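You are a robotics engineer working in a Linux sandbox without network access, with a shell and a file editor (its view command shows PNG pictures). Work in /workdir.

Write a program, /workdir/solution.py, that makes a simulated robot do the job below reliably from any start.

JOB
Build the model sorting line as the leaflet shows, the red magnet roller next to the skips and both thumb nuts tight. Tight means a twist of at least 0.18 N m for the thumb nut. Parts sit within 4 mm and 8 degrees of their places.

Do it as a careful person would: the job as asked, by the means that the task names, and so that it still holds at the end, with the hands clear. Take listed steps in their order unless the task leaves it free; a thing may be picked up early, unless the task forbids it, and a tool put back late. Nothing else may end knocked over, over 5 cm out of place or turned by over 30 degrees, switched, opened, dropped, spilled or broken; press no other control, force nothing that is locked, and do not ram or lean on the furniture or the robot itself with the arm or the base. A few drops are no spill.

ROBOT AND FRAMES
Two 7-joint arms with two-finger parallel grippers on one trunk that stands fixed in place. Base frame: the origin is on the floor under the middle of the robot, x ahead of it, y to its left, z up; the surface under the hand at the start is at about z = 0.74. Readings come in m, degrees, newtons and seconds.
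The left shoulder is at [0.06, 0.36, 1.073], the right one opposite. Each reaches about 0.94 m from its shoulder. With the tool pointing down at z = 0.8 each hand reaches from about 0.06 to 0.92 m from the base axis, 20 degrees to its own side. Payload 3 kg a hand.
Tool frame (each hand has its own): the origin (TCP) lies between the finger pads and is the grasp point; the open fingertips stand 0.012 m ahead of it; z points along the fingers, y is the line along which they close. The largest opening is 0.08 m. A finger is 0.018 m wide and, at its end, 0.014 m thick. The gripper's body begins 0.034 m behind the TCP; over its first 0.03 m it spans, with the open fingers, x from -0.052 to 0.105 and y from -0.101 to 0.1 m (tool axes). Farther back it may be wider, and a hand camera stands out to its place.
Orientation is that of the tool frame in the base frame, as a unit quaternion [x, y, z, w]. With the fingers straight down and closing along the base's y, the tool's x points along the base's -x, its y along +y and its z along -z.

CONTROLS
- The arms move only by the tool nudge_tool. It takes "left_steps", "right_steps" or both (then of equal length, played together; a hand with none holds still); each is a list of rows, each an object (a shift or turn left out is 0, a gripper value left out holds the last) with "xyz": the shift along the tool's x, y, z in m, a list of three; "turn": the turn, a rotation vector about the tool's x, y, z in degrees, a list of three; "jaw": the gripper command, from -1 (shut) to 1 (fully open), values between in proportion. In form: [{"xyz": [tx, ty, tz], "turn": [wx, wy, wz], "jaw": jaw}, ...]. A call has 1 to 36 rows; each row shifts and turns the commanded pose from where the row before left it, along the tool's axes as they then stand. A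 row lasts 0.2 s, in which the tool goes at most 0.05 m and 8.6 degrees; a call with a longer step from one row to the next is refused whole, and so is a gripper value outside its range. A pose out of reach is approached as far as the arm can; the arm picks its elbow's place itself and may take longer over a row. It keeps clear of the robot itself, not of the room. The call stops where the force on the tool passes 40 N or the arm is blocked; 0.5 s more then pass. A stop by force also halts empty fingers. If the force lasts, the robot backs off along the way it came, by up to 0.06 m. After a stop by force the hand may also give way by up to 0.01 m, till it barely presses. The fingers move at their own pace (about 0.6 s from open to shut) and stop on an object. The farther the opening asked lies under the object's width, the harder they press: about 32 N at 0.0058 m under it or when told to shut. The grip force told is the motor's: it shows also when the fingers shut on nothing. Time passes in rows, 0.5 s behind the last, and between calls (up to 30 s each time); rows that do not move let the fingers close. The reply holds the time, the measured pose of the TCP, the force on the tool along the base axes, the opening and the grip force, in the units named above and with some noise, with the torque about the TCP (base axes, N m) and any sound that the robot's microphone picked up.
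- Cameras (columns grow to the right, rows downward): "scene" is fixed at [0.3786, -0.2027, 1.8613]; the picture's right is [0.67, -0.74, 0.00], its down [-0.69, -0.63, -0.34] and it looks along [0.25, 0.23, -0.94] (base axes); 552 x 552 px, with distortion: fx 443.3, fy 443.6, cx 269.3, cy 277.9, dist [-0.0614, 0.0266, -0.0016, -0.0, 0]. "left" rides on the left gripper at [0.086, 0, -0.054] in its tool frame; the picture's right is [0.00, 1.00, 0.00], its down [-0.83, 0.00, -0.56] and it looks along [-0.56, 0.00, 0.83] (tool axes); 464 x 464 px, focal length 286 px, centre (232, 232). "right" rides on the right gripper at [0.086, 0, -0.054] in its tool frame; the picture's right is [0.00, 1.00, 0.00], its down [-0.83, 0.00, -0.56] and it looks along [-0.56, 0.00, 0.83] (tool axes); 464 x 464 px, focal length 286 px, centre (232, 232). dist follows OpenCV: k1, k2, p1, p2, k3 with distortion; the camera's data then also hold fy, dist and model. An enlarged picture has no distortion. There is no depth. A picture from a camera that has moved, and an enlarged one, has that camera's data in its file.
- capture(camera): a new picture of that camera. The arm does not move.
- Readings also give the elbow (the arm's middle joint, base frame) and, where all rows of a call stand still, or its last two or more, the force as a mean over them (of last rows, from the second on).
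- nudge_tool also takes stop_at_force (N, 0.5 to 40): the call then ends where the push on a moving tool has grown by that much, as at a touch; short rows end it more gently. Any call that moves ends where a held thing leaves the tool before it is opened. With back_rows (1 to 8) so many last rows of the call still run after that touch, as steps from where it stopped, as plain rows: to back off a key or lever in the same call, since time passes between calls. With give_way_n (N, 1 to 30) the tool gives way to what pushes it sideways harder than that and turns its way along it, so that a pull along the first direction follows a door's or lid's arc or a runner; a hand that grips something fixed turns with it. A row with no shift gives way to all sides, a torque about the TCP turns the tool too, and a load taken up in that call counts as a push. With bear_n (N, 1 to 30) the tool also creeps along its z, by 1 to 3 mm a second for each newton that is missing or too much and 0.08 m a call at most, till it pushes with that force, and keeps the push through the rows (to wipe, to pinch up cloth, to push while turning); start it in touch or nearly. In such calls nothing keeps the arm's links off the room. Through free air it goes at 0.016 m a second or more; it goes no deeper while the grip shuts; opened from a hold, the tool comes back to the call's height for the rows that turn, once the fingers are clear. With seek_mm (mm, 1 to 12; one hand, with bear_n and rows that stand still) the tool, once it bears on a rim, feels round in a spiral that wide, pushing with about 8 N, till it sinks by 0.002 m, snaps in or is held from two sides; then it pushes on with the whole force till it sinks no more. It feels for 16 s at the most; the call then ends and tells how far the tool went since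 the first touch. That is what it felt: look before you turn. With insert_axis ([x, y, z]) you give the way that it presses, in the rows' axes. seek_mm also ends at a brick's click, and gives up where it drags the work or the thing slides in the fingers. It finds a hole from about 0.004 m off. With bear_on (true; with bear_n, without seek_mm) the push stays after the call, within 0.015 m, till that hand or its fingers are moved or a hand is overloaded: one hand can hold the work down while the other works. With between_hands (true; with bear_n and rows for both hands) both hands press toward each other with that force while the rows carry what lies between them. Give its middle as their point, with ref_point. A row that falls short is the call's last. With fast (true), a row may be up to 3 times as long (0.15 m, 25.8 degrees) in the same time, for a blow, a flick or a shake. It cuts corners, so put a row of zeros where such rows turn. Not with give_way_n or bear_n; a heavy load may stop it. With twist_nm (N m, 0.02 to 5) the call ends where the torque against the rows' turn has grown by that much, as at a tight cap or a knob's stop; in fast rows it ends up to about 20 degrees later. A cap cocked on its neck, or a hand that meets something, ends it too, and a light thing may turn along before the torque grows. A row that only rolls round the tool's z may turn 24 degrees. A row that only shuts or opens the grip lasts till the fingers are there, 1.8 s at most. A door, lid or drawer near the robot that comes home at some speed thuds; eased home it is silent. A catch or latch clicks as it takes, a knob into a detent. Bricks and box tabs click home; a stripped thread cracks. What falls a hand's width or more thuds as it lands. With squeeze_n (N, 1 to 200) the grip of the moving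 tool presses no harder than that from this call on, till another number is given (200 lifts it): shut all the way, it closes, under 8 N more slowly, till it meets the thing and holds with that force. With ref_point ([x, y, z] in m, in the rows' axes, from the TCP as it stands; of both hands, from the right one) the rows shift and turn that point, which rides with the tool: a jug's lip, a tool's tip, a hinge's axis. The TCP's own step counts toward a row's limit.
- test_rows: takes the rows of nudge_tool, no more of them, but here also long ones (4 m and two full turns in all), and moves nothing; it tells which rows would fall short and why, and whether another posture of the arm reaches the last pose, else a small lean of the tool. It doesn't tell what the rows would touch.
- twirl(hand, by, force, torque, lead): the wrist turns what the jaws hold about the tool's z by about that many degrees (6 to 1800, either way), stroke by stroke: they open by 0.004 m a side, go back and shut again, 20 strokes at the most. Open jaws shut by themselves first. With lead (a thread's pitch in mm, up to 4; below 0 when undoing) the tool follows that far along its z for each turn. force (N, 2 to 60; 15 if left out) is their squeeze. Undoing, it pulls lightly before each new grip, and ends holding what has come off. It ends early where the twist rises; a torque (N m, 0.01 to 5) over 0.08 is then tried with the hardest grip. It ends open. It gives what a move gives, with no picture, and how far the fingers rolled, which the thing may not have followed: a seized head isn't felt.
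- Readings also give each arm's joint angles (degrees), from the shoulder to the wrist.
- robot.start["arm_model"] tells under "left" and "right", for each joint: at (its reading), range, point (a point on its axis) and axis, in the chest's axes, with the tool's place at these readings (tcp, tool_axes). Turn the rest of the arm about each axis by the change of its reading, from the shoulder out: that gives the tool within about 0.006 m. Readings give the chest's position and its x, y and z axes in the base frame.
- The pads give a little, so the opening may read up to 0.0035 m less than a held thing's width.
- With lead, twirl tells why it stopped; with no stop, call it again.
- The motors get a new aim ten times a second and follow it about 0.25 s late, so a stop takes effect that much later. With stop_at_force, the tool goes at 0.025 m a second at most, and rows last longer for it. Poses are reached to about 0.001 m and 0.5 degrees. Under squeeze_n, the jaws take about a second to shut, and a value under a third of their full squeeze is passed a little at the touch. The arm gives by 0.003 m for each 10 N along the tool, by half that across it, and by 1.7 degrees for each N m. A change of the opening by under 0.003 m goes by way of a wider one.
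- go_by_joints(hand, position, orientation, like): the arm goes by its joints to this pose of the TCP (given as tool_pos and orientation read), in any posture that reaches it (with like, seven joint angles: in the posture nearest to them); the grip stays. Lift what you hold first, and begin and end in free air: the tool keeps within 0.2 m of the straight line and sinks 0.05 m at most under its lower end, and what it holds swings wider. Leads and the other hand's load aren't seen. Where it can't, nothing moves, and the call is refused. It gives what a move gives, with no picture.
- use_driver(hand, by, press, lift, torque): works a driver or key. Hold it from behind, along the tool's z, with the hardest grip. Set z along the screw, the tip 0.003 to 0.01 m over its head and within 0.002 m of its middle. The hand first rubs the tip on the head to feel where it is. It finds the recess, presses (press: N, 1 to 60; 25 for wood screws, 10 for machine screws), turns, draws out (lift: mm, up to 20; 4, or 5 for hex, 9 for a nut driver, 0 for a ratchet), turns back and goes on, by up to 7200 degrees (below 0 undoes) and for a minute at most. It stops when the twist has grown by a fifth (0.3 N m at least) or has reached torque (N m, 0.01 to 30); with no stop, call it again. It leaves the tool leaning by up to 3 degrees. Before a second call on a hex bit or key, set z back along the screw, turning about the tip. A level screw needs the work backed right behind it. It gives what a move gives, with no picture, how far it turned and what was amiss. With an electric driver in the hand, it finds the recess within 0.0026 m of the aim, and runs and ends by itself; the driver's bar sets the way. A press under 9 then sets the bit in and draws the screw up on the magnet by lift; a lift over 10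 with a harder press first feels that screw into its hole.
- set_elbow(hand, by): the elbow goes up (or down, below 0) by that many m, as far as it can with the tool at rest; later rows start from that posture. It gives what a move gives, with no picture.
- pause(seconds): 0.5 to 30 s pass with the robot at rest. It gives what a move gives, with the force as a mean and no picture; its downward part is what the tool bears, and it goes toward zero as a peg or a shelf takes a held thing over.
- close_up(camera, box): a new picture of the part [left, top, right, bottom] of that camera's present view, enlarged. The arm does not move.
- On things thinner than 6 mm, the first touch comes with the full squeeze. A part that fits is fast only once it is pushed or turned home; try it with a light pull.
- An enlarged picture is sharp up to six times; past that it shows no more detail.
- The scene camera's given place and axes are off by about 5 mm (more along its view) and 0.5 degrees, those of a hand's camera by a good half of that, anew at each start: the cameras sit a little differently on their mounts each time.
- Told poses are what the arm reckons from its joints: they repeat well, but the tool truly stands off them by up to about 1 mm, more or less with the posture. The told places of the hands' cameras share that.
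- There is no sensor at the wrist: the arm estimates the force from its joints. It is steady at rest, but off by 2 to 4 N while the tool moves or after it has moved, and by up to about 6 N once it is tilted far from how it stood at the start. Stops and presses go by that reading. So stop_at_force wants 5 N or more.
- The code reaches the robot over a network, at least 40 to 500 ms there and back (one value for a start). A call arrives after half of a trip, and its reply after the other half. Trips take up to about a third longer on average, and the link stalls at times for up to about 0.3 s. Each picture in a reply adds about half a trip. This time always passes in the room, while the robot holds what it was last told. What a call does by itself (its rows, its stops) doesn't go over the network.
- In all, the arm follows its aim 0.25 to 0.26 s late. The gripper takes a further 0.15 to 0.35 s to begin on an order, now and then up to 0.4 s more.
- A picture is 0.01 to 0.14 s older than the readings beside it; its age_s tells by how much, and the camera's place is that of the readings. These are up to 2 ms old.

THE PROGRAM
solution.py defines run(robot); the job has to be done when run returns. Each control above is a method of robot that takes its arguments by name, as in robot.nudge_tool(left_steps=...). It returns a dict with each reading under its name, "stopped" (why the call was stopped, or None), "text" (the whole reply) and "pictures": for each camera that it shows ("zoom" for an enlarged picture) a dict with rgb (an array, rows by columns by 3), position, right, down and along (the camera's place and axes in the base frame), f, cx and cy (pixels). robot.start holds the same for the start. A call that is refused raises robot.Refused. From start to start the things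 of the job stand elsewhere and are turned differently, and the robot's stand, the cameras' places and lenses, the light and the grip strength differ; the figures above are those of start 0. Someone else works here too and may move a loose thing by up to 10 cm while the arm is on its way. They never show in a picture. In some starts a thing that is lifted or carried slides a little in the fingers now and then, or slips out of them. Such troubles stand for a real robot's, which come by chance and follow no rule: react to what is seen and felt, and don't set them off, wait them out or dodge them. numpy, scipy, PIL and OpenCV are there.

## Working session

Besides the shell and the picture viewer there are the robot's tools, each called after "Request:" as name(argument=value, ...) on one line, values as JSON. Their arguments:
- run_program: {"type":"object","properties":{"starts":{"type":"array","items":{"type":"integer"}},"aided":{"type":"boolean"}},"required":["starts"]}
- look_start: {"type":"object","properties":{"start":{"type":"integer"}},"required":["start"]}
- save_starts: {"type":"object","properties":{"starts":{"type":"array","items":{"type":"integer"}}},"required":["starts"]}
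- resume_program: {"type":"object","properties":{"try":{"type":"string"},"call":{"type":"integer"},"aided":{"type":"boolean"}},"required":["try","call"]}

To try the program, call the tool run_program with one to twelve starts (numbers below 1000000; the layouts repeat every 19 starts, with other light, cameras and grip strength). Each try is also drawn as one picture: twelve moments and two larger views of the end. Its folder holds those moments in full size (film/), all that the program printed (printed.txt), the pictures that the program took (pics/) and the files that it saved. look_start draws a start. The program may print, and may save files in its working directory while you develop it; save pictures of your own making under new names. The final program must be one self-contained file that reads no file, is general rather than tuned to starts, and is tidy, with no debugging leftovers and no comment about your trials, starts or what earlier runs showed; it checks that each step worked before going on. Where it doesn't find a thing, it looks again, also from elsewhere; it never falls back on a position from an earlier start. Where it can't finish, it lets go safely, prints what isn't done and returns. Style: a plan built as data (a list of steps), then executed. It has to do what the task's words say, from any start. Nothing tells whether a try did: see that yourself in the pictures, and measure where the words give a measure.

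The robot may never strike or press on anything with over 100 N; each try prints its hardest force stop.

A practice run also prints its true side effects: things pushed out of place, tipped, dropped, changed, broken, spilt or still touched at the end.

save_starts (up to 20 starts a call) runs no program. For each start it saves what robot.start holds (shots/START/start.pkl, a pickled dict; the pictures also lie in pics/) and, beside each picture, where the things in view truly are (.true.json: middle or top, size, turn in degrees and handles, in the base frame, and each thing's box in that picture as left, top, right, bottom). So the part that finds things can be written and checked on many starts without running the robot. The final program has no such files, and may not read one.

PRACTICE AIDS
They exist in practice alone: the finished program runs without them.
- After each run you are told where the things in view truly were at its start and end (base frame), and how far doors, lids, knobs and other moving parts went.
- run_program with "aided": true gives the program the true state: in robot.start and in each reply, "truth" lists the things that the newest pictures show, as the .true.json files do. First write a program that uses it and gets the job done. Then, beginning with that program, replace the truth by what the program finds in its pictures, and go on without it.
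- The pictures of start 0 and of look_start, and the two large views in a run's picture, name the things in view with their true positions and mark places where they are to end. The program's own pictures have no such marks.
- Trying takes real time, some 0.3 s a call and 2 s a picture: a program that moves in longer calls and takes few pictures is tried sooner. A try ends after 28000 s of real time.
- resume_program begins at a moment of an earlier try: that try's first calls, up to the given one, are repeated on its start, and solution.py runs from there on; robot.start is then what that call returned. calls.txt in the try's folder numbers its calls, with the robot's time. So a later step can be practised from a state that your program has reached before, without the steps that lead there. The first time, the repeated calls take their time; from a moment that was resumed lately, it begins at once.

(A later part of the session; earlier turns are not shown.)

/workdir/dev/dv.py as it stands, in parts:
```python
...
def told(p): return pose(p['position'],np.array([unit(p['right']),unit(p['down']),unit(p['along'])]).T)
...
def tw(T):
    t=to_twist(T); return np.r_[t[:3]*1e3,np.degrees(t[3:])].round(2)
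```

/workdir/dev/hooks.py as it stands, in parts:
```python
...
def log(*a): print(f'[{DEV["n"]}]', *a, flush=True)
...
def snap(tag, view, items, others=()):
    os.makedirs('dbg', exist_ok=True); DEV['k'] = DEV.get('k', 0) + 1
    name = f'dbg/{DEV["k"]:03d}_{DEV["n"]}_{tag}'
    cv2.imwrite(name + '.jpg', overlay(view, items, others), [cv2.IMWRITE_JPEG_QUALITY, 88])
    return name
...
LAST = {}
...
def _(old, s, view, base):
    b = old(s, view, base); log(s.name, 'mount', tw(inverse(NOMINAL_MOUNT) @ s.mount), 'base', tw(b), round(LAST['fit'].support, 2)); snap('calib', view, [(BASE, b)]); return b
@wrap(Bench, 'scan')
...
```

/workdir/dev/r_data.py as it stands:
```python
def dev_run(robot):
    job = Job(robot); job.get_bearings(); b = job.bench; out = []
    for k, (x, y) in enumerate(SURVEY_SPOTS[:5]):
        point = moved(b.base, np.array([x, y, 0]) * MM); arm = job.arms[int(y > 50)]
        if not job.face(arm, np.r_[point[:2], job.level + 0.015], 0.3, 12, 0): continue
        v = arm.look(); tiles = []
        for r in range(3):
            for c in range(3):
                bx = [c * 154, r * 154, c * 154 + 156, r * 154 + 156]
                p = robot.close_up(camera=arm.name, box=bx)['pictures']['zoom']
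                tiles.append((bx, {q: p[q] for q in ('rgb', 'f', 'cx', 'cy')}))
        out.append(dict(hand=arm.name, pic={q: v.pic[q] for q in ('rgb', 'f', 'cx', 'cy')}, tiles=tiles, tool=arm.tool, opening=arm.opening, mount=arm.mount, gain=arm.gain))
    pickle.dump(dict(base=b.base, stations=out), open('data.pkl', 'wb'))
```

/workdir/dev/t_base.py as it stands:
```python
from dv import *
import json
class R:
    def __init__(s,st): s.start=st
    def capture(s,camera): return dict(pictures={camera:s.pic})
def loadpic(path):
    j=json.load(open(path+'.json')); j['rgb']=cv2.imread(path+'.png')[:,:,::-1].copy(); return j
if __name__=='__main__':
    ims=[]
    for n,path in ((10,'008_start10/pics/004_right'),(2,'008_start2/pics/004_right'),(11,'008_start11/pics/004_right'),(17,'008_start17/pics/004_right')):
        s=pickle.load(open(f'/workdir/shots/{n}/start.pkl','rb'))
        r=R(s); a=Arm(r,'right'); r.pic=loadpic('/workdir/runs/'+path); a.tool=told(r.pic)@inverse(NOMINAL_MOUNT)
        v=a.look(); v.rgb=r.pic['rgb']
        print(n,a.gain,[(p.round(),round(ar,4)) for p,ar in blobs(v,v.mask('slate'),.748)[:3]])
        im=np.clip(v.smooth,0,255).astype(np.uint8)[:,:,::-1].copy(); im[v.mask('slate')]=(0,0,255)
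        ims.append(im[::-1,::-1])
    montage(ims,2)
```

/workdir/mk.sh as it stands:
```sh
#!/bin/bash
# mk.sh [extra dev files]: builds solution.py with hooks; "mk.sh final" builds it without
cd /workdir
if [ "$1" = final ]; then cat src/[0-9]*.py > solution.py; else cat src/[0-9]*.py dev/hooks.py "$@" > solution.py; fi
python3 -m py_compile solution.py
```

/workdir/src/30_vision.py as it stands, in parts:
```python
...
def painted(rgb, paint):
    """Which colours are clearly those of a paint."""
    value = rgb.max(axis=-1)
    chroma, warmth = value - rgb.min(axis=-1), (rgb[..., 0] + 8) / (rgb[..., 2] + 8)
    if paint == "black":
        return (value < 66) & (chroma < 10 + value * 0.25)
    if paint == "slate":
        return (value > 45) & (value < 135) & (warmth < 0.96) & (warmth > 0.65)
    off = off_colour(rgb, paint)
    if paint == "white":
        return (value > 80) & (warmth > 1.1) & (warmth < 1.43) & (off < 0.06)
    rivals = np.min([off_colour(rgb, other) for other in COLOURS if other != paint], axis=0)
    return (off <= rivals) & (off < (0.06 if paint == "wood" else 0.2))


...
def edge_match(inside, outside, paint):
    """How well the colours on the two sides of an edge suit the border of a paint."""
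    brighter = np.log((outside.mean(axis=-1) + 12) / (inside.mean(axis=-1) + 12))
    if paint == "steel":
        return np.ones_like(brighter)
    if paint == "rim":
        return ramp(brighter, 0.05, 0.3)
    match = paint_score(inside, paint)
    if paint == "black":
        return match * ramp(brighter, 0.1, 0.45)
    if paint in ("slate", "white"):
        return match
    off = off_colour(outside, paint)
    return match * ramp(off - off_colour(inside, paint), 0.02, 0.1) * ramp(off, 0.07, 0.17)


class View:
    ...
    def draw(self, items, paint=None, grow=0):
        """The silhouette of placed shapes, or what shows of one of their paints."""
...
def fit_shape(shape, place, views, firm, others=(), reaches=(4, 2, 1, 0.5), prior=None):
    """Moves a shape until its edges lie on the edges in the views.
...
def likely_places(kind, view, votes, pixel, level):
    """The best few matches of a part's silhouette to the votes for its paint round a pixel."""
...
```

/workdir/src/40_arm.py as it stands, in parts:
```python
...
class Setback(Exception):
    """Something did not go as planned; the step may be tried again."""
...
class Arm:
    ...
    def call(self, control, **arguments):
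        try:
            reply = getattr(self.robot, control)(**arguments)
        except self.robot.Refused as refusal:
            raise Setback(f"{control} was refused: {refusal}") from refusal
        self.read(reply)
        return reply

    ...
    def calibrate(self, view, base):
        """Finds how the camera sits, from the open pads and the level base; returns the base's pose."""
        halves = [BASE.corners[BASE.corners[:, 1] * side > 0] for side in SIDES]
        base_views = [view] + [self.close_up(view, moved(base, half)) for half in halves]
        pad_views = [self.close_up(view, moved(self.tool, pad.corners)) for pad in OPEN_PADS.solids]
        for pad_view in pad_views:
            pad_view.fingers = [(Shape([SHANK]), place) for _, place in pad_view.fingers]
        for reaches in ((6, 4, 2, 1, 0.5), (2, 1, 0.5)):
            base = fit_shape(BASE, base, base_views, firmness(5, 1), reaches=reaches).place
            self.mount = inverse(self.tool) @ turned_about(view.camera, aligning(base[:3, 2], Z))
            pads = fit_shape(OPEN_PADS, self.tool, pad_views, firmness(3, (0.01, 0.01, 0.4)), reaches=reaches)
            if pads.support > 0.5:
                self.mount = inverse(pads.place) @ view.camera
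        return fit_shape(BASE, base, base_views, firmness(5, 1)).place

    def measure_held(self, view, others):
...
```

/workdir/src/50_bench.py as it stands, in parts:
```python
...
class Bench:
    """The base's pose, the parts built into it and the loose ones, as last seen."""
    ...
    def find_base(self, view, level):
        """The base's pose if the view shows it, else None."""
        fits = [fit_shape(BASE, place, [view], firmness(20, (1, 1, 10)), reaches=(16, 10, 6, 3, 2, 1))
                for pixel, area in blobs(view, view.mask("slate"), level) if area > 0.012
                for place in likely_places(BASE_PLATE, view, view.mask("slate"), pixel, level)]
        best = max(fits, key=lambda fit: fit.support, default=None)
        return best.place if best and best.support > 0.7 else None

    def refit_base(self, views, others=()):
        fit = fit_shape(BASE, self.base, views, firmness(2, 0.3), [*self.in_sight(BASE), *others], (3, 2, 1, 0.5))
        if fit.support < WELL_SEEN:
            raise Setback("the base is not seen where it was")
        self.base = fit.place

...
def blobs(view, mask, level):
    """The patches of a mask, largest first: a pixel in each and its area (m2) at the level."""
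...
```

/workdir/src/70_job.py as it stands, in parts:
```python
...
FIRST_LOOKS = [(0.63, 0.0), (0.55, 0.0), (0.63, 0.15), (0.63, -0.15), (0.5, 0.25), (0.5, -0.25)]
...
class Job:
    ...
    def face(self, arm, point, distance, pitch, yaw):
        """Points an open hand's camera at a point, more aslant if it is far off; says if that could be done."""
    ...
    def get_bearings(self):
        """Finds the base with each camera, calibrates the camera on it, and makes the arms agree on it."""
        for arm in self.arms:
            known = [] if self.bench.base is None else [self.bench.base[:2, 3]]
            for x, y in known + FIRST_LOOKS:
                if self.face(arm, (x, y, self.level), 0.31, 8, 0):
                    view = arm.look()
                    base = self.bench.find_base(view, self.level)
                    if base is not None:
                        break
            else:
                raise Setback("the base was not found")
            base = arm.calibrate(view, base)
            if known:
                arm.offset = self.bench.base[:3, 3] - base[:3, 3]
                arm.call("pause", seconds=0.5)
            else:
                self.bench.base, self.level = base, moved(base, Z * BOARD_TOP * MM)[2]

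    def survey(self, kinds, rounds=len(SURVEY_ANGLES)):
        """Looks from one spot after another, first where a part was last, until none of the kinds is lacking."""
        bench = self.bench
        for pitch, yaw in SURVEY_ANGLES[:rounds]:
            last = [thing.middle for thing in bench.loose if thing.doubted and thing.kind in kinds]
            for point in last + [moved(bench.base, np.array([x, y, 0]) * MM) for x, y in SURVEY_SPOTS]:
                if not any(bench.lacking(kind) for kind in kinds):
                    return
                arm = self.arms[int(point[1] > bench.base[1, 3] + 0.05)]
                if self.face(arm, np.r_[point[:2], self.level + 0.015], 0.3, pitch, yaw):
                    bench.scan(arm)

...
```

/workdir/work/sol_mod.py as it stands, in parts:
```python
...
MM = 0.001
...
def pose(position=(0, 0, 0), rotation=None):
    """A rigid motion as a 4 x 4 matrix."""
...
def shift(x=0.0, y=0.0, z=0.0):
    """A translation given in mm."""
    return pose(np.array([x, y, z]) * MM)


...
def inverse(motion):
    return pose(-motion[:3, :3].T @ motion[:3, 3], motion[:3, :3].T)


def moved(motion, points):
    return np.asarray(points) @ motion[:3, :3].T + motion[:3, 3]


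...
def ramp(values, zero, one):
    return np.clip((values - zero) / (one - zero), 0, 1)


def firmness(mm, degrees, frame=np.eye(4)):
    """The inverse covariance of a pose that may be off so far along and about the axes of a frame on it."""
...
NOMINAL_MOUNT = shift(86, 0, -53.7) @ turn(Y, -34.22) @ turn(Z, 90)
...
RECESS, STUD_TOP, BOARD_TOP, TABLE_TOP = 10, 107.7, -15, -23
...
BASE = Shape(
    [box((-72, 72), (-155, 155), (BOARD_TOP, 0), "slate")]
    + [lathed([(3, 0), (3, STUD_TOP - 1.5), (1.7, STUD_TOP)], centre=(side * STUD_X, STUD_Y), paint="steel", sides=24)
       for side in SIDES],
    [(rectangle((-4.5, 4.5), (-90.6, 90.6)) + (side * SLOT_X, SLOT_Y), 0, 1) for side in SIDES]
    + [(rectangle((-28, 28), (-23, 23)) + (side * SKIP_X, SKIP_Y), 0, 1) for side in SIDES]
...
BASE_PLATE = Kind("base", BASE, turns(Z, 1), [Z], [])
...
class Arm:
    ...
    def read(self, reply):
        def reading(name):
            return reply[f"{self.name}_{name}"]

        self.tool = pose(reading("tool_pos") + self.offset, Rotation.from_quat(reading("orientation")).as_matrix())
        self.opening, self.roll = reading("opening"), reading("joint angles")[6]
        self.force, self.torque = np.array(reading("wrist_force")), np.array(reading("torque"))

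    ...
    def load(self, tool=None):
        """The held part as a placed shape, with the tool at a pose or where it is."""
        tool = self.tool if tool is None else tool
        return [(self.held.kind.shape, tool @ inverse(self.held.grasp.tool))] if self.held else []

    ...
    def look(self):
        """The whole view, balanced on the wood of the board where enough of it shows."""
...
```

View /workdir/work/a.png

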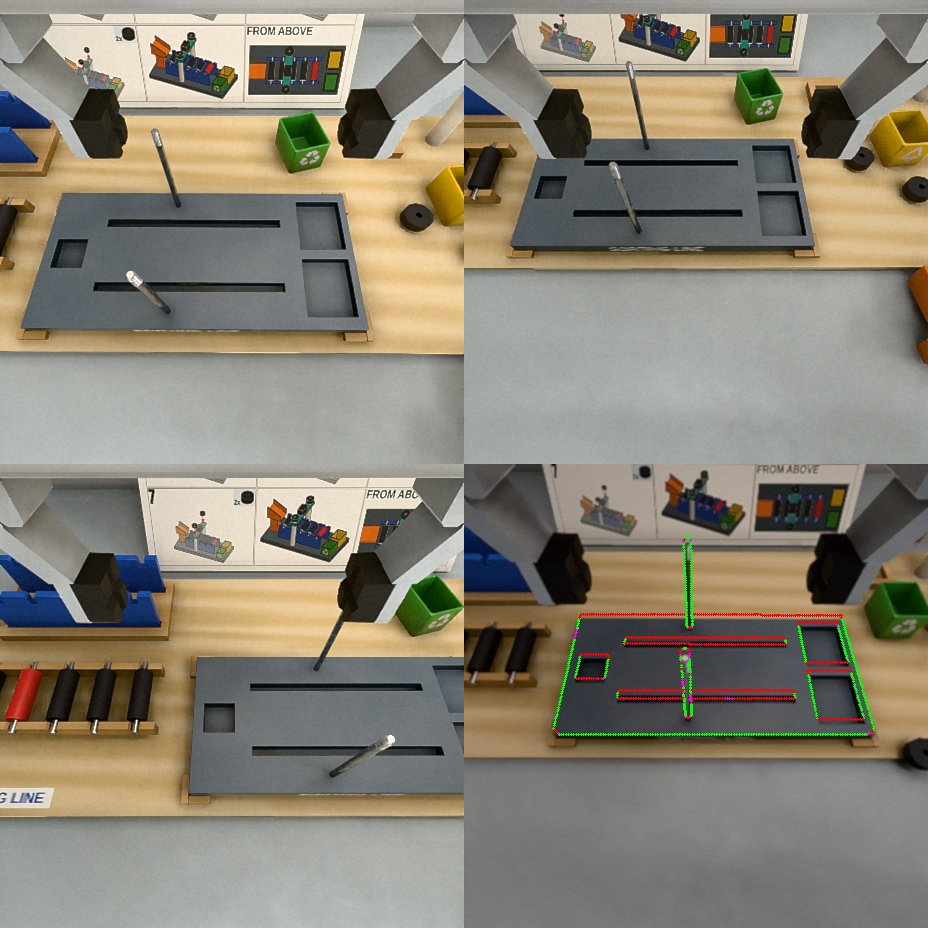

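```bash
cd /workdir/dev && sed -i "s#'008_start17/pics/004_right'#sorted(glob.glob('/workdir/runs/008_start17/pics/*_right.png'))[1][14:-4]#" t_base.py && python3 t_base.py
```

```text
10 [0.92  0.902 0.881] [(array([367., 205.]), np.float64(0.0131)), (array([147., 245.]), np.float64(0.0007)), (array([206., 257.]), np.float64(0.0006))]
2 [1.259 1.266 1.238] [(array([217., 253.]), np.float64(0.0318)), (array([120., 435.]), np.float64(0.0003)), (array([  5., 408.]), np.float64(0.0003))]
11 [0.965 0.981 0.981] [(array([245., 294.]), np.float64(0.0144)), (array([100., 279.]), np.float64(0.0109)), (array([231., 260.]), np.float64(0.0002))]
17 [1.177 1.145 1.143] [(array([174., 244.]), np.float64(0.037)), (array([ 84., 419.]), np.float64(0.0021)), (array([120., 435.]), np.float64(0.001))]
```

View /workdir/work/a.png

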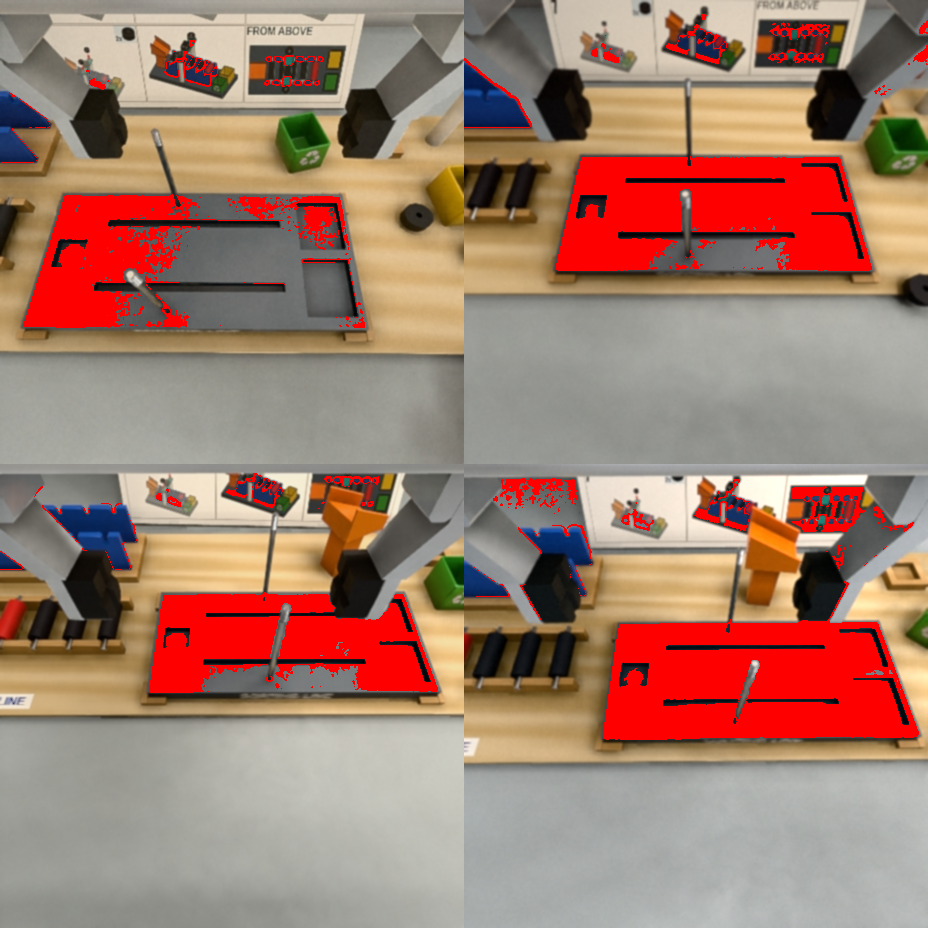

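```bash
cd /workdir && ls runs/008_start2/pics | head -30; python3 - <<'E'
import cv2,numpy as np,glob
fs=sorted(glob.glob('runs/008_start2/pics/*zoom*.png'))[:2]+sorted(glob.glob('runs/008_start11/pics/*zoom*.png'))[:2]
print(fs)
ims=[cv2.imread(f)[::-1,::-1] for f in fs]
cv2.imwrite('work/a.png',np.vstack([np.hstack(ims[:2]),np.hstack(ims[2:])]))
E
```

```text
000_left.json
000_left.png
000_right.json
000_right.png
000_scene.json
000_scene.png
004_right.json
004_right.png
005_zoom.json
005_zoom.png
006_zoom.json
006_zoom.png
007_zoom.json
007_zoom.png
008_zoom.json
008_zoom.png
013_left.json
013_left.png
014_zoom.json
014_zoom.png
015_zoom.json
015_zoom.png
016_zoom.json
016_zoom.png
017_zoom.json
017_zoom.png
021_left.json
021_left.png
022_zoom.json
022_zoom.png
['runs/008_start2/pics/005_zoom.png', 'runs/008_start2/pics/006_zoom.png', 'runs/008_start11/pics/005_zoom.png', 'runs/008_start11/pics/007_zoom.png']
```

View /workdir/work/a.png

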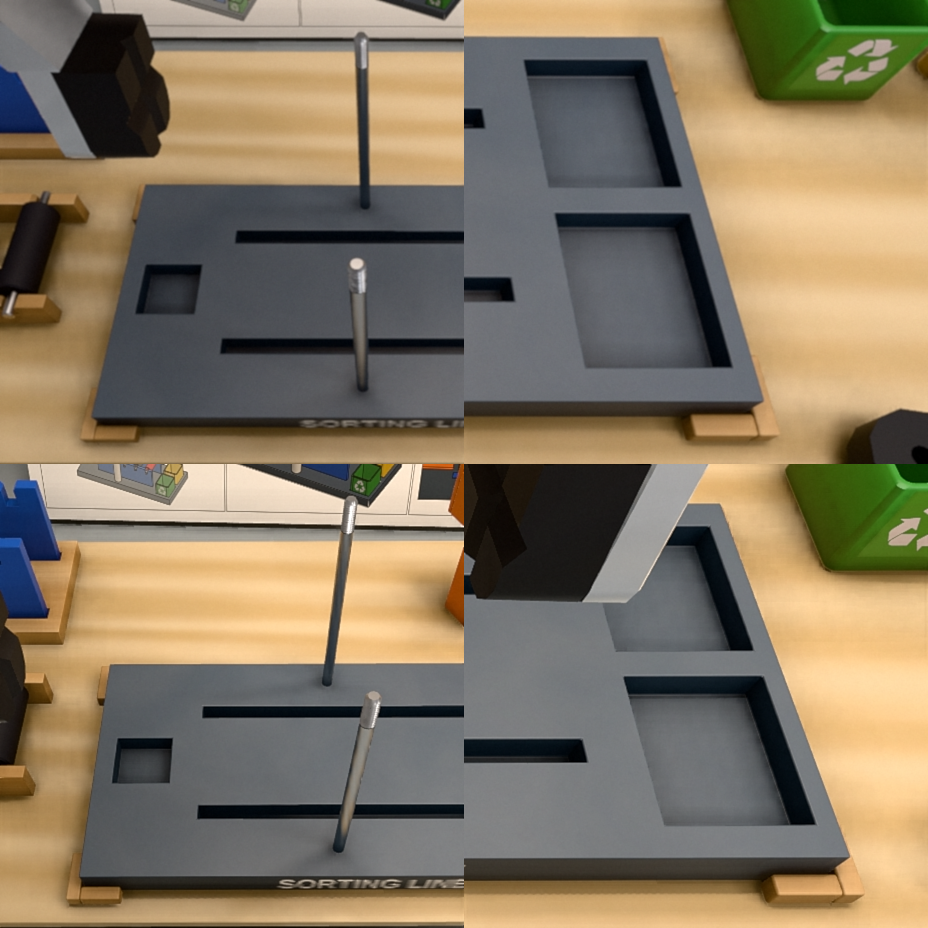

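```bash
cd /workdir && python3 - <<'E'
import re
p='src/30_vision.py'; s=open(p).read()
s=s.replace("return (value > 45) & (value < 135) & (warmth < 0.96) & (warmth > 0.65)","return (value < 132) & (warmth < 1.15) & (warmth > 0.55)")
s=s.replace('''    if paint in ("slate", "white"):
        return match
''','''    if paint == "slate":
        return match * ramp((outside - inside) @ (1, 0, -1), 10, 25)
    if paint == "white":
        return match
''')
open(p,'w').write(s)
p='src/50_bench.py'; s=open(p).read()
a=s.index('        fits = [fit_shape(BASE, place'); b=s.index('    def refit_base')
s=s[:a]+'''        mask = view.mask("slate") & ~view.draw(view.fingers, grow=3)
        for pixel, area in blobs(view, mask, level):
            places = likely_places(BASE_PLATE, view, mask, pixel, level) if area > 0.012 else []
            for place, offset in itertools.product(places, (0, -5, 5)):
                rough = fit_shape(BASE, shift(offset) @ place, [view], firmness(20, (1, 1, 10)), reaches=(16, 10, 6, 3, 2, 1))
                if rough.support > 0.8:
                    return rough.place
        return None

'''+s[b:]
open(p,'w').write(s)
E
cd dev && cat > t_base.py <<'E'
from dv import *
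import json,time
L=pickle.load(open('/workdir/work/layouts.pkl','rb'))
class R:
    def __init__(s,st): s.start=st
    def capture(s,camera): return dict(pictures={camera:s.pic})
def loadpic(path):
    j=json.load(open(path+'.json')); j['rgb']=cv2.imread(path+'.png')[:,:,::-1].copy(); return j
if __name__=='__main__':
    for d in sorted(glob.glob('/workdir/runs/008_*')):
      n=int(d.split('start')[1])
      for h in ('right','left'):
        fs=sorted(glob.glob(f'{d}/pics/*_{h}.png'))
        if len(fs)<2: continue
        s=pickle.load(open(f'/workdir/shots/{n}/start.pkl','rb'))
        r=R(s); a=Arm(r,h); r.pic=loadpic(fs[1][:-4]); a.tool=told(r.pic)@inverse(NOMINAL_MOUNT)
        v=a.look(); t=time.time(); b=Bench().find_base(v,.748)
        print(n,h,None if b is None else (tw(inverse(pose((*L[n][0],.763)))@b),round(fit_shape(BASE,b,[v],firmness(1,1),reaches=(1,)).support,2)),round(time.time()-t,1))
E
python3 t_base.py
```

```text
0 right (array([ 3.1 ,  0.02, -3.52, -0.11,  0.12, -0.03]), np.float64(0.97)) 0.6
0 left (array([-0.62, -0.34,  2.41, -0.28, -0.  ,  0.37]), np.float64(0.96)) 0.6
1 right (array([ 1.19, -1.46, -4.36, -0.22, -0.09, -0.06]), np.float64(0.94)) 0.6
1 left (array([ 0.93,  2.61,  3.02, -0.01, -0.01,  0.12]), np.float64(0.96)) 0.6
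10 right (array([-0.95,  2.57, -2.95,  0.05, -0.17, -0.  ]), np.float64(0.94)) 0.6
11 right (array([ 1.04,  0.39, -4.38, -0.13,  0.3 ,  0.2 ]), np.float64(0.92)) 0.5
11 left (array([-1.23,  0.73, -1.  , -0.13,  0.18, -0.32]), np.float64(0.98)) 0.6
12 right (array([ 0.59,  1.56, -2.68, -0.09,  0.1 ,  0.04]), np.float64(0.96)) 1.0
12 left (array([-3.24, -1.22,  3.02,  0.04, -0.11,  0.13]), np.float64(0.95)) 0.5
13 right (array([-0.1 ,  2.79, -1.44, -0.03,  0.11, -0.08]), np.float64(0.99)) 0.8
13 left (array([ 1.39, -1.04,  2.16, -0.34, -0.05, -0.05]), np.float64(0.97)) 0.6
17 right (array([ 0.44,  3.12, -2.73,  0.01,  0.11,  0.33]), np.float64(0.95)) 0.5
17 left (array([-0.37, -2.39, -7.55, -0.43, -0.07,  0.16]), np.float64(0.98)) 0.6
2 right (array([ 3.7 , -1.98,  0.54,  0.08,  0.16, -0.06]), np.float64(0.96)) 0.7
2 left (array([ 0.19,  4.71,  0.06,  0.34, -0.14,  0.33]), np.float64(0.97)) 0.8
```

```bash
cd /workdir && python3 - <<'E'
p='src/40_arm.py'; s=open(p).read()
s=s.replace('''"""Finds how the camera sits, from the open pads and the level base; returns the base's pose."""''','''"""Finds how the camera sits, from the open pads and the level base; returns the base's fit."""''')
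s=s.replace("return fit_shape(BASE, base, base_views, firmness(5, 1)).place\n","return fit_shape(BASE, base, base_views, firmness(5, 1))\n")
open(p,'w').write(s)
p='src/70_job.py'; s=open(p).read()
a=s.index('        for arm in self.arms:\n            known'); b=s.index('    def survey')
s=s[:a]+'''        for arm in self.arms:
            base = self.sight_base(arm)
            if self.bench.base is None:
                self.bench.base, self.level = base, moved(base, Z * BOARD_TOP * MM)[2]
            else:
                arm.offset = self.bench.base[:3, 3] - base[:3, 3]
                arm.call("pause", seconds=0.5)

    def sight_base(self, arm):
        known = [] if self.bench.base is None else [self.bench.base[:2, 3]]
        for x, y in known + FIRST_LOOKS:
            if self.face(arm, (x, y, self.level), 0.31, 8, 0):
                arm.mount, view = NOMINAL_MOUNT, arm.look()
                rough = self.bench.find_base(view, self.level)
                fit = rough is not None and arm.calibrate(view, rough)
                if fit and fit.support > 0.8:
                    return fit.place
        raise Setback("the base was not found")

'''+s[b:]
open(p,'w').write(s)
p='dev/hooks.py'; s=open(p).read()
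s=s.replace("b = old(s, view, base); log(s.name, 'mount', tw(inverse(NOMINAL_MOUNT) @ s.mount), 'base', tw(b), round(LAST['fit'].support, 2)); snap('calib', view, [(BASE, b)]); return b","b = old(s, view, base); log(s.name, 'mount', tw(inverse(NOMINAL_MOUNT) @ s.mount), 'base', tw(b.place), round(b.support, 2)); snap('calib', view, [(BASE, b.place)]); return b")
open(p,'w').write(s)
E
./mk.sh dev/r_data.py
```

```text
(no output)
```

Request:
run_program(starts=[21,29,30,36,22])

```text
start 21: the program ran to its end; ended at 60 s after 71 calls; force stops 0; side effects: none; picture: runs/009_start21/film.png
truly, at the start (base frame, m): side frame middle [0.772, 0.275, 0.779], turned -90.0 degrees; pillar middle [0.815, -0.31, 0.79], turned -90.0 degrees; green skip middle [0.73, -0.235, 0.768], turned -90.0 degrees; side frame middle [0.828, 0.275, 0.779], turned -90.0 degrees; pillar middle [0.815, -0.37, 0.79], turned -90.0 degrees; yellow skip middle [0.708, -0.31, 0.768], turned -61.0 degrees; roller middle [0.675, 0.355, 0.762], turned -90.0 degrees; roller middle [0.675, 0.275, 0.762], turned -90.0 degrees; roller middle [0.675, 0.235, 0.762], turned -90.0 degrees; roller middle [0.675, 0.195, 0.762], turned -90.0 degrees; magnet roller middle [0.675, 0.315, 0.762], turned -90.0 degrees; feed chute middle [0.905, -0.325, 0.79], turned -85.0 degrees; camera bridge middle [0.601, -0.386, 0.764], turned -95.0 degrees; thumb nut middle [0.561, -0.214, 0.756], turned -144.0 degrees; thumb nut middle [0.613, -0.333, 0.756], turned 58.0 degrees; orange t-shirt middle [0.654, 0.557, 0.77], its own corners (two of the hem, then the upper outer ends) [[0.686, 0.568, 0.748], [0.66, 0.575, 0.741], [0.596, 0.643, 0.741], [0.681, 0.457, 0.742]], the middle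 of its top edge [0.61, 0.54, 0.742], 22% lying open
truly, at the end (base frame, m): side frame middle [0.772, 0.275, 0.779], turned -90.0 degrees; pillar middle [0.815, -0.31, 0.79], turned -90.0 degrees; green skip middle [0.73, -0.235, 0.768], turned -90.0 degrees; side frame middle [0.828, 0.275, 0.779], turned -90.0 degrees; pillar middle [0.815, -0.37, 0.79], turned -90.0 degrees; yellow skip middle [0.708, -0.31, 0.768], turned -61.0 degrees; roller middle [0.675, 0.355, 0.762], turned -90.0 degrees; roller middle [0.675, 0.275, 0.762], turned -90.0 degrees; roller middle [0.675, 0.235, 0.762], turned -90.0 degrees; roller middle [0.675, 0.195, 0.762], turned -90.0 degrees; magnet roller middle [0.675, 0.315, 0.762], turned -90.0 degrees; feed chute middle [0.905, -0.325, 0.79], turned -85.0 degrees; camera bridge middle [0.601, -0.386, 0.764], turned -95.0 degrees; thumb nut middle [0.561, -0.214, 0.756], turned -144.0 degrees; thumb nut middle [0.613, -0.333, 0.756], turned 58.0 degrees; orange t-shirt middle [0.654, 0.557, 0.77], its own corners (two of the hem, then the upper outer ends) [[0.686, 0.568, 0.748], [0.66, 0.575, 0.741], [0.596, 0.643, 0.741], [0.681, 0.457, 0.742]], the middle of its top edge [0.61, 0.54, 0.742], 22% lying open
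[7] right mount [-2.49 -1.86 -3.46 -0.11  0.09  0.13] base [650.05 -17.05 763.39   0.01  -0.01  -0.08] 0.92
[14] left mount [-0.17 -3.29  1.15 -0.92  0.54 -0.12] base [652.94 -16.53 765.05   0.1   -0.95   0.38] 0.92
[26] END cpu 5 real 85

start 29: the program ran to its end; ended at 73 s after 40 calls; force stops 0; side effects: none; picture: runs/009_start29/film.png
truly, at the start (base frame, m): side frame middle [0.722, 0.325, 0.779], turned -90.0 degrees; pillar middle [0.765, -0.26, 0.79], turned -90.0 degrees; green skip middle [0.741, -0.082, 0.768], turned -74.0 degrees; side frame middle [0.778, 0.325, 0.779], turned -90.0 degrees; pillar middle [0.765, -0.32, 0.79], turned -90.0 degrees; yellow skip middle [0.667, -0.251, 0.768], turned 95.0 degrees; roller middle [0.625, 0.405, 0.762], turned -90.0 degrees; roller middle [0.625, 0.325, 0.762], turned -90.0 degrees; roller middle [0.625, 0.285, 0.762], turned -90.0 degrees; roller middle [0.625, 0.245, 0.762], turned -90.0 degrees; magnet roller middle [0.625, 0.365, 0.762], turned -90.0 degrees; feed chute middle [0.453, -0.234, 0.764], turned 178.0 degrees; camera bridge middle [0.533, -0.324, 0.763], turned 68.0 degrees; thumb nut middle [0.645, -0.199, 0.756], turned 178.0 degrees; thumb nut middle [0.6, -0.255, 0.756], turned -90.0 degrees; sorting line base middle [0.6, 0.033, 0.809], turned -90.0 degrees
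truly, at the end (base frame, m): side frame middle [0.722, 0.325, 0.779], turned -90.0 degrees; pillar middle [0.765, -0.26, 0.79], turned -90.0 degrees; green skip middle [0.741, -0.082, 0.768], turned -74.0 degrees; side frame middle [0.778, 0.325, 0.779], turned -90.0 degrees; pillar middle [0.765, -0.32, 0.79], turned -90.0 degrees; yellow skip middle [0.667, -0.251, 0.768], turned 95.0 degrees; roller middle [0.625, 0.405, 0.762], turned -90.0 degrees; roller middle [0.625, 0.325, 0.762], turned -90.0 degrees; roller middle [0.625, 0.285, 0.762], turned -90.0 degrees; roller middle [0.625, 0.245, 0.762], turned -90.0 degrees; magnet roller middle [0.625, 0.365, 0.762], turned -90.0 degrees; feed chute middle [0.453, -0.234, 0.764], turned 178.0 degrees; camera bridge middle [0.533, -0.324, 0.763], turned 68.0 degrees; thumb nut middle [0.645, -0.199, 0.756], turned 178.0 degrees; thumb nut middle [0.6, -0.255, 0.756], turned -90.0 degrees; sorting line base middle [0.6, 0.033, 0.809], turned -90.0 degrees
[7] right mount [ 1.93 -0.61 -1.94  0.05 -0.29  0.11] base [599.84  33.08 763.32  -0.     0.    -0.19] 0.95
[14] left mount [ 0.92 -2.27  6.06 -1.9   0.95 -0.36] base [597.83  32.29 769.97   0.64   1.57  -1.31] 0.18
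[20] left mount [ 0.51 -2.88  6.15 -2.38  1.26 -0.18] base [599.4   31.78 768.88   0.89   0.33  -0.5 ] 0.11
[26] left mount [ 0.88 -2.37  6.06 -1.97  0.99 -0.33] base [595.02  31.17 767.85   0.13   2.47  -1.4 ] 0.14
[32] left mount [ 2.61  0.33  4.7  -0.18  0.19 -0.22] base [600.92  26.28 759.84  -0.56  -1.14  -0.08] 0.72
[38] left mount [ 2.95  3.24  3.53  1.6   0.05 -0.11] base [601.21  32.37 765.08   0.05   0.31   0.02] 0.27
[40] SETBACK the base was not found
[40] Traceback (most recent call last):
  File "solution.py", line 1451, in run
    try: (globals().get('dev_run') or _run)(robot)
         ~~~~~~~~~~~~~~~~~~~~~~~~~~~~~~~~~~^^^^^^^
  File "solution.py", line 1455, in dev_run
    job = Job(robot); job.get_bearings(); b = job.bench; out = []
                      ~~~~~~~~~~~~~~~~^^
  File "solution.py", line 1216, in get_bearings
    base = self.sight_base(arm)
  File "solution.py", line 1232, in sight_base
    raise Setback("the base was not found")
<run_path>.Setback: the base was not found

[40] END cpu 13 real 90

start 30: the program ran to its end; ended at 92 s after 74 calls; force stops 0; side effects: none; picture: runs/009_start30/film.png
truly, at the start (base frame, m): side frame middle [0.822, 0.225, 0.779], turned -90.0 degrees; pillar middle [0.865, -0.36, 0.79], turned -90.0 degrees; green skip middle [0.78, -0.285, 0.768], turned -90.0 degrees; side frame middle [0.878, 0.225, 0.779], turned -90.0 degrees; pillar middle [0.865, -0.42, 0.79], turned -90.0 degrees; yellow skip middle [0.768, -0.371, 0.768], turned -161.0 degrees; roller middle [0.725, 0.305, 0.762], turned -90.0 degrees; roller middle [0.725, 0.225, 0.762], turned -90.0 degrees; roller middle [0.725, 0.185, 0.762], turned -90.0 degrees; roller middle [0.725, 0.145, 0.762],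 turned -90.0 degrees; magnet roller middle [0.725, 0.265, 0.762], turned -90.0 degrees; feed chute middle [0.835, -0.148, 0.798], turned -63.0 degrees; camera bridge middle [0.913, -0.502, 0.756], turned 63.0 degrees; thumb nut middle [0.63, -0.279, 0.756], turned 28.0 degrees; thumb nut middle [0.6, -0.351, 0.751], turned -62.0 degrees; sorting line base middle [0.7, -0.067, 0.809], turned -90.0 degrees
truly, at the end (base frame, m): side frame middle [0.822, 0.225, 0.779], turned -90.0 degrees; pillar middle [0.865, -0.36, 0.79], turned -90.0 degrees; green skip middle [0.78, -0.285, 0.768], turned -90.0 degrees; side frame middle [0.878, 0.225, 0.779], turned -90.0 degrees; pillar middle [0.865, -0.42, 0.79], turned -90.0 degrees; yellow skip middle [0.768, -0.371, 0.768], turned -161.0 degrees; roller middle [0.725, 0.305, 0.762], turned -90.0 degrees; roller middle [0.725, 0.225, 0.762], turned -90.0 degrees; roller middle [0.725, 0.185, 0.762], turned -90.0 degrees; roller middle [0.725, 0.145, 0.762], turned -90.0 degrees; magnet roller middle [0.725, 0.265, 0.762], turned -90.0 degrees; feed chute middle [0.835, -0.148, 0.798], turned -63.0 degrees; camera bridge middle [0.913, -0.502, 0.756], turned 63.0 degrees; thumb nut middle [0.63, -0.279, 0.756], turned 28.0 degrees; thumb nut middle [0.6, -0.351, 0.751], turned -62.0 degrees; red napkin middle [0.734, -0.599, 0.752], its own corners [[0.766, -0.626, 0.741], [0.722, -0.673, 0.761], [0.682, -0.636, 0.752], [0.81, -0.519, 0.741]], 33% lying open
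[9] right mount [-1.27  0.63  3.37  0.18  0.16 -0.13] base [699.93 -66.83 763.54  -0.01  -0.    -0.12] 0.94
[17] left mount [ 0.17  1.22  1.63 -0.16  0.18  0.18] base [699.99 -66.62 764.15  -0.    -0.     0.04] 0.93
[29] END cpu 7 real 111

start 36: the program ran to its end; ended at 106 s after 85 calls; force stops 0; side effects: none; picture: runs/009_start36/film.png
truly, at the start (base frame, m): side frame middle [0.772, 0.225, 0.779], turned -90.0 degrees; pillar middle [0.815, -0.36, 0.79], turned -90.0 degrees; green skip middle [0.714, -0.291, 0.768], turned -135.0 degrees; side frame middle [0.828, 0.225, 0.779], turned -90.0 degrees; pillar middle [0.815, -0.42, 0.79], turned -90.0 degrees; yellow skip middle [0.73, -0.36, 0.768], turned -90.0 degrees; roller middle [0.675, 0.305, 0.762], turned -90.0 degrees; roller middle [0.675, 0.225, 0.762], turned -90.0 degrees; roller middle [0.675, 0.185, 0.762], turned -90.0 degrees; roller middle [0.675, 0.145, 0.762], turned -90.0 degrees; magnet roller middle [0.675, 0.265, 0.762], turned -90.0 degrees; feed chute middle [0.775, -0.089, 0.798], turned -98.0 degrees; camera bridge middle [0.899, -0.456, 0.755], turned -44.0 degrees; thumb nut middle [0.567, -0.26, 0.756], turned 35.0 degrees; thumb nut middle [0.601, -0.344, 0.756], turned -23.0 degrees; sorting line base middle [0.65, -0.067, 0.809], turned -90.0 degrees
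truly, at the end (base frame, m): side frame middle [0.772, 0.225, 0.779], turned -90.0 degrees; pillar middle [0.815, -0.36, 0.79], turned -90.0 degrees; green skip middle [0.714, -0.291, 0.768], turned -135.0 degrees; side frame middle [0.828, 0.225, 0.779], turned -90.0 degrees; pillar middle [0.815, -0.42, 0.79], turned -90.0 degrees; yellow skip middle [0.73, -0.36, 0.768], turned -90.0 degrees; roller middle [0.675, 0.305, 0.762], turned -90.0 degrees; roller middle [0.675, 0.225, 0.762], turned -90.0 degrees; roller middle [0.675, 0.185, 0.762], turned -90.0 degrees; roller middle [0.675, 0.145, 0.762], turned -90.0 degrees; magnet roller middle [0.675, 0.265, 0.762], turned -90.0 degrees; feed chute middle [0.775, -0.089, 0.798], turned -98.0 degrees; camera bridge middle [0.899, -0.456, 0.755], turned -44.0 degrees; thumb nut middle [0.567, -0.26, 0.756], turned 35.0 degrees; thumb nut middle [0.601, -0.344, 0.756], turned -23.0 degrees; orange t-shirt middle [0.654, 0.507, 0.77], its own corners (two of the hem, then the upper outer ends) [[0.686, 0.518, 0.748], [0.66, 0.525, 0.741], [0.596, 0.593, 0.741], [0.681, 0.407, 0.742]], the middle of its top edge [0.61, 0.49, 0.742], 22% lying open
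[7] right mount [ 1.99 -1.77  2.32  0.28  0.14  0.02] base [651.98 -67.62 768.19  -0.64  -0.2    0.32] 0.32
[13] right mount [ 2.57 -3.71  2.78 -1.19  0.25  0.74] base [649.9  -67.35 771.78  -0.25  -0.04  -1.07] 0.75
[19] right mount [ 6.05 -3.54  3.58 -0.83 -1.74  0.43] base [649.05 -72.67 770.14  -1.37  -0.78  -0.98] 0.87
[28] left mount [ 0.41 -0.55  2.02 -0.04  0.07 -0.31] base [649.98 -66.42 763.37  -0.     0.    -0.03] 0.94
[40] END cpu 9 real 124

start 22: the program ran to its end; ended at 89 s after 71 calls; force stops 0; side effects: none; picture: runs/009_start22/film.png
truly, at the start (base frame, m): side frame middle [0.722, 0.325, 0.779], turned -90.0 degrees; pillar middle [0.765, -0.26, 0.79], turned -90.0 degrees; green skip middle [0.721, -0.109, 0.768], turned -155.0 degrees; side frame middle [0.778, 0.325, 0.779], turned -90.0 degrees; pillar middle [0.765, -0.32, 0.79], turned -90.0 degrees; yellow skip middle [0.662, -0.206, 0.768], turned 50.0 degrees; roller middle [0.625, 0.404, 0.762], turned -90.0 degrees; roller middle [0.625, 0.324, 0.762], turned -90.0 degrees; roller middle [0.625, 0.284, 0.762], turned -90.0 degrees; roller middle [0.625, 0.244, 0.762], turned -90.0 degrees; magnet roller middle [0.625, 0.364, 0.762], turned -90.0 degrees; feed chute middle [0.761, -0.387, 0.79], turned -98.0 degrees; camera bridge middle [0.496, -0.203, 0.757], turned 150.0 degrees; thumb nut middle [0.6, -0.185, 0.756], turned -90.0 degrees; thumb nut middle [0.6, -0.255, 0.756], turned -90.0 degrees; sorting line base middle [0.6, 0.033, 0.809], turned -90.0 degrees
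truly, at the end (base frame, m): side frame middle [0.722, 0.325, 0.779], turned -90.0 degrees; pillar middle [0.765, -0.26, 0.79], turned -90.0 degrees; green skip middle [0.721, -0.109, 0.768], turned -155.0 degrees; side frame middle [0.778, 0.325, 0.779], turned -90.0 degrees; pillar middle [0.765, -0.32, 0.79], turned -90.0 degrees; yellow skip middle [0.662, -0.206, 0.768], turned 50.0 degrees; roller middle [0.625, 0.404, 0.762], turned -90.0 degrees; roller middle [0.625, 0.324, 0.762], turned -90.0 degrees; roller middle [0.625, 0.284, 0.762], turned -90.0 degrees; roller middle [0.625, 0.244, 0.762], turned -90.0 degrees; magnet roller middle [0.625, 0.364, 0.762], turned -90.0 degrees; feed chute middle [0.761, -0.387, 0.79], turned -98.0 degrees; camera bridge middle [0.496, -0.203, 0.757], turned 150.0 degrees; thumb nut middle [0.6, -0.185, 0.756], turned -90.0 degrees; thumb nut middle [0.6, -0.255, 0.756], turned -90.0 degrees; orange t-shirt middle [0.604, 0.607, 0.77], its own corners (two of the hem, then the upper outer ends) [[0.636, 0.618, 0.748], [0.61, 0.625, 0.741], [0.546, 0.693, 0.741], [0.631, 0.507, 0.742]], the middle of its top edge [0.56, 0.59, 0.742], 22% lying open
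[7] right mount [ 2.93  2.35 -1.57 -0.03 -0.03 -0.12] base [600.31  32.77 763.42   0.    -0.    -0.15] 0.94
[14] left mount [ 0.59 -6.13 -5.63 -1.7  -0.88 -0.02] base [605.88  31.25 765.18  -0.39  -1.8   -0.5 ] 0.9
[26] END cpu 5 real 109
```

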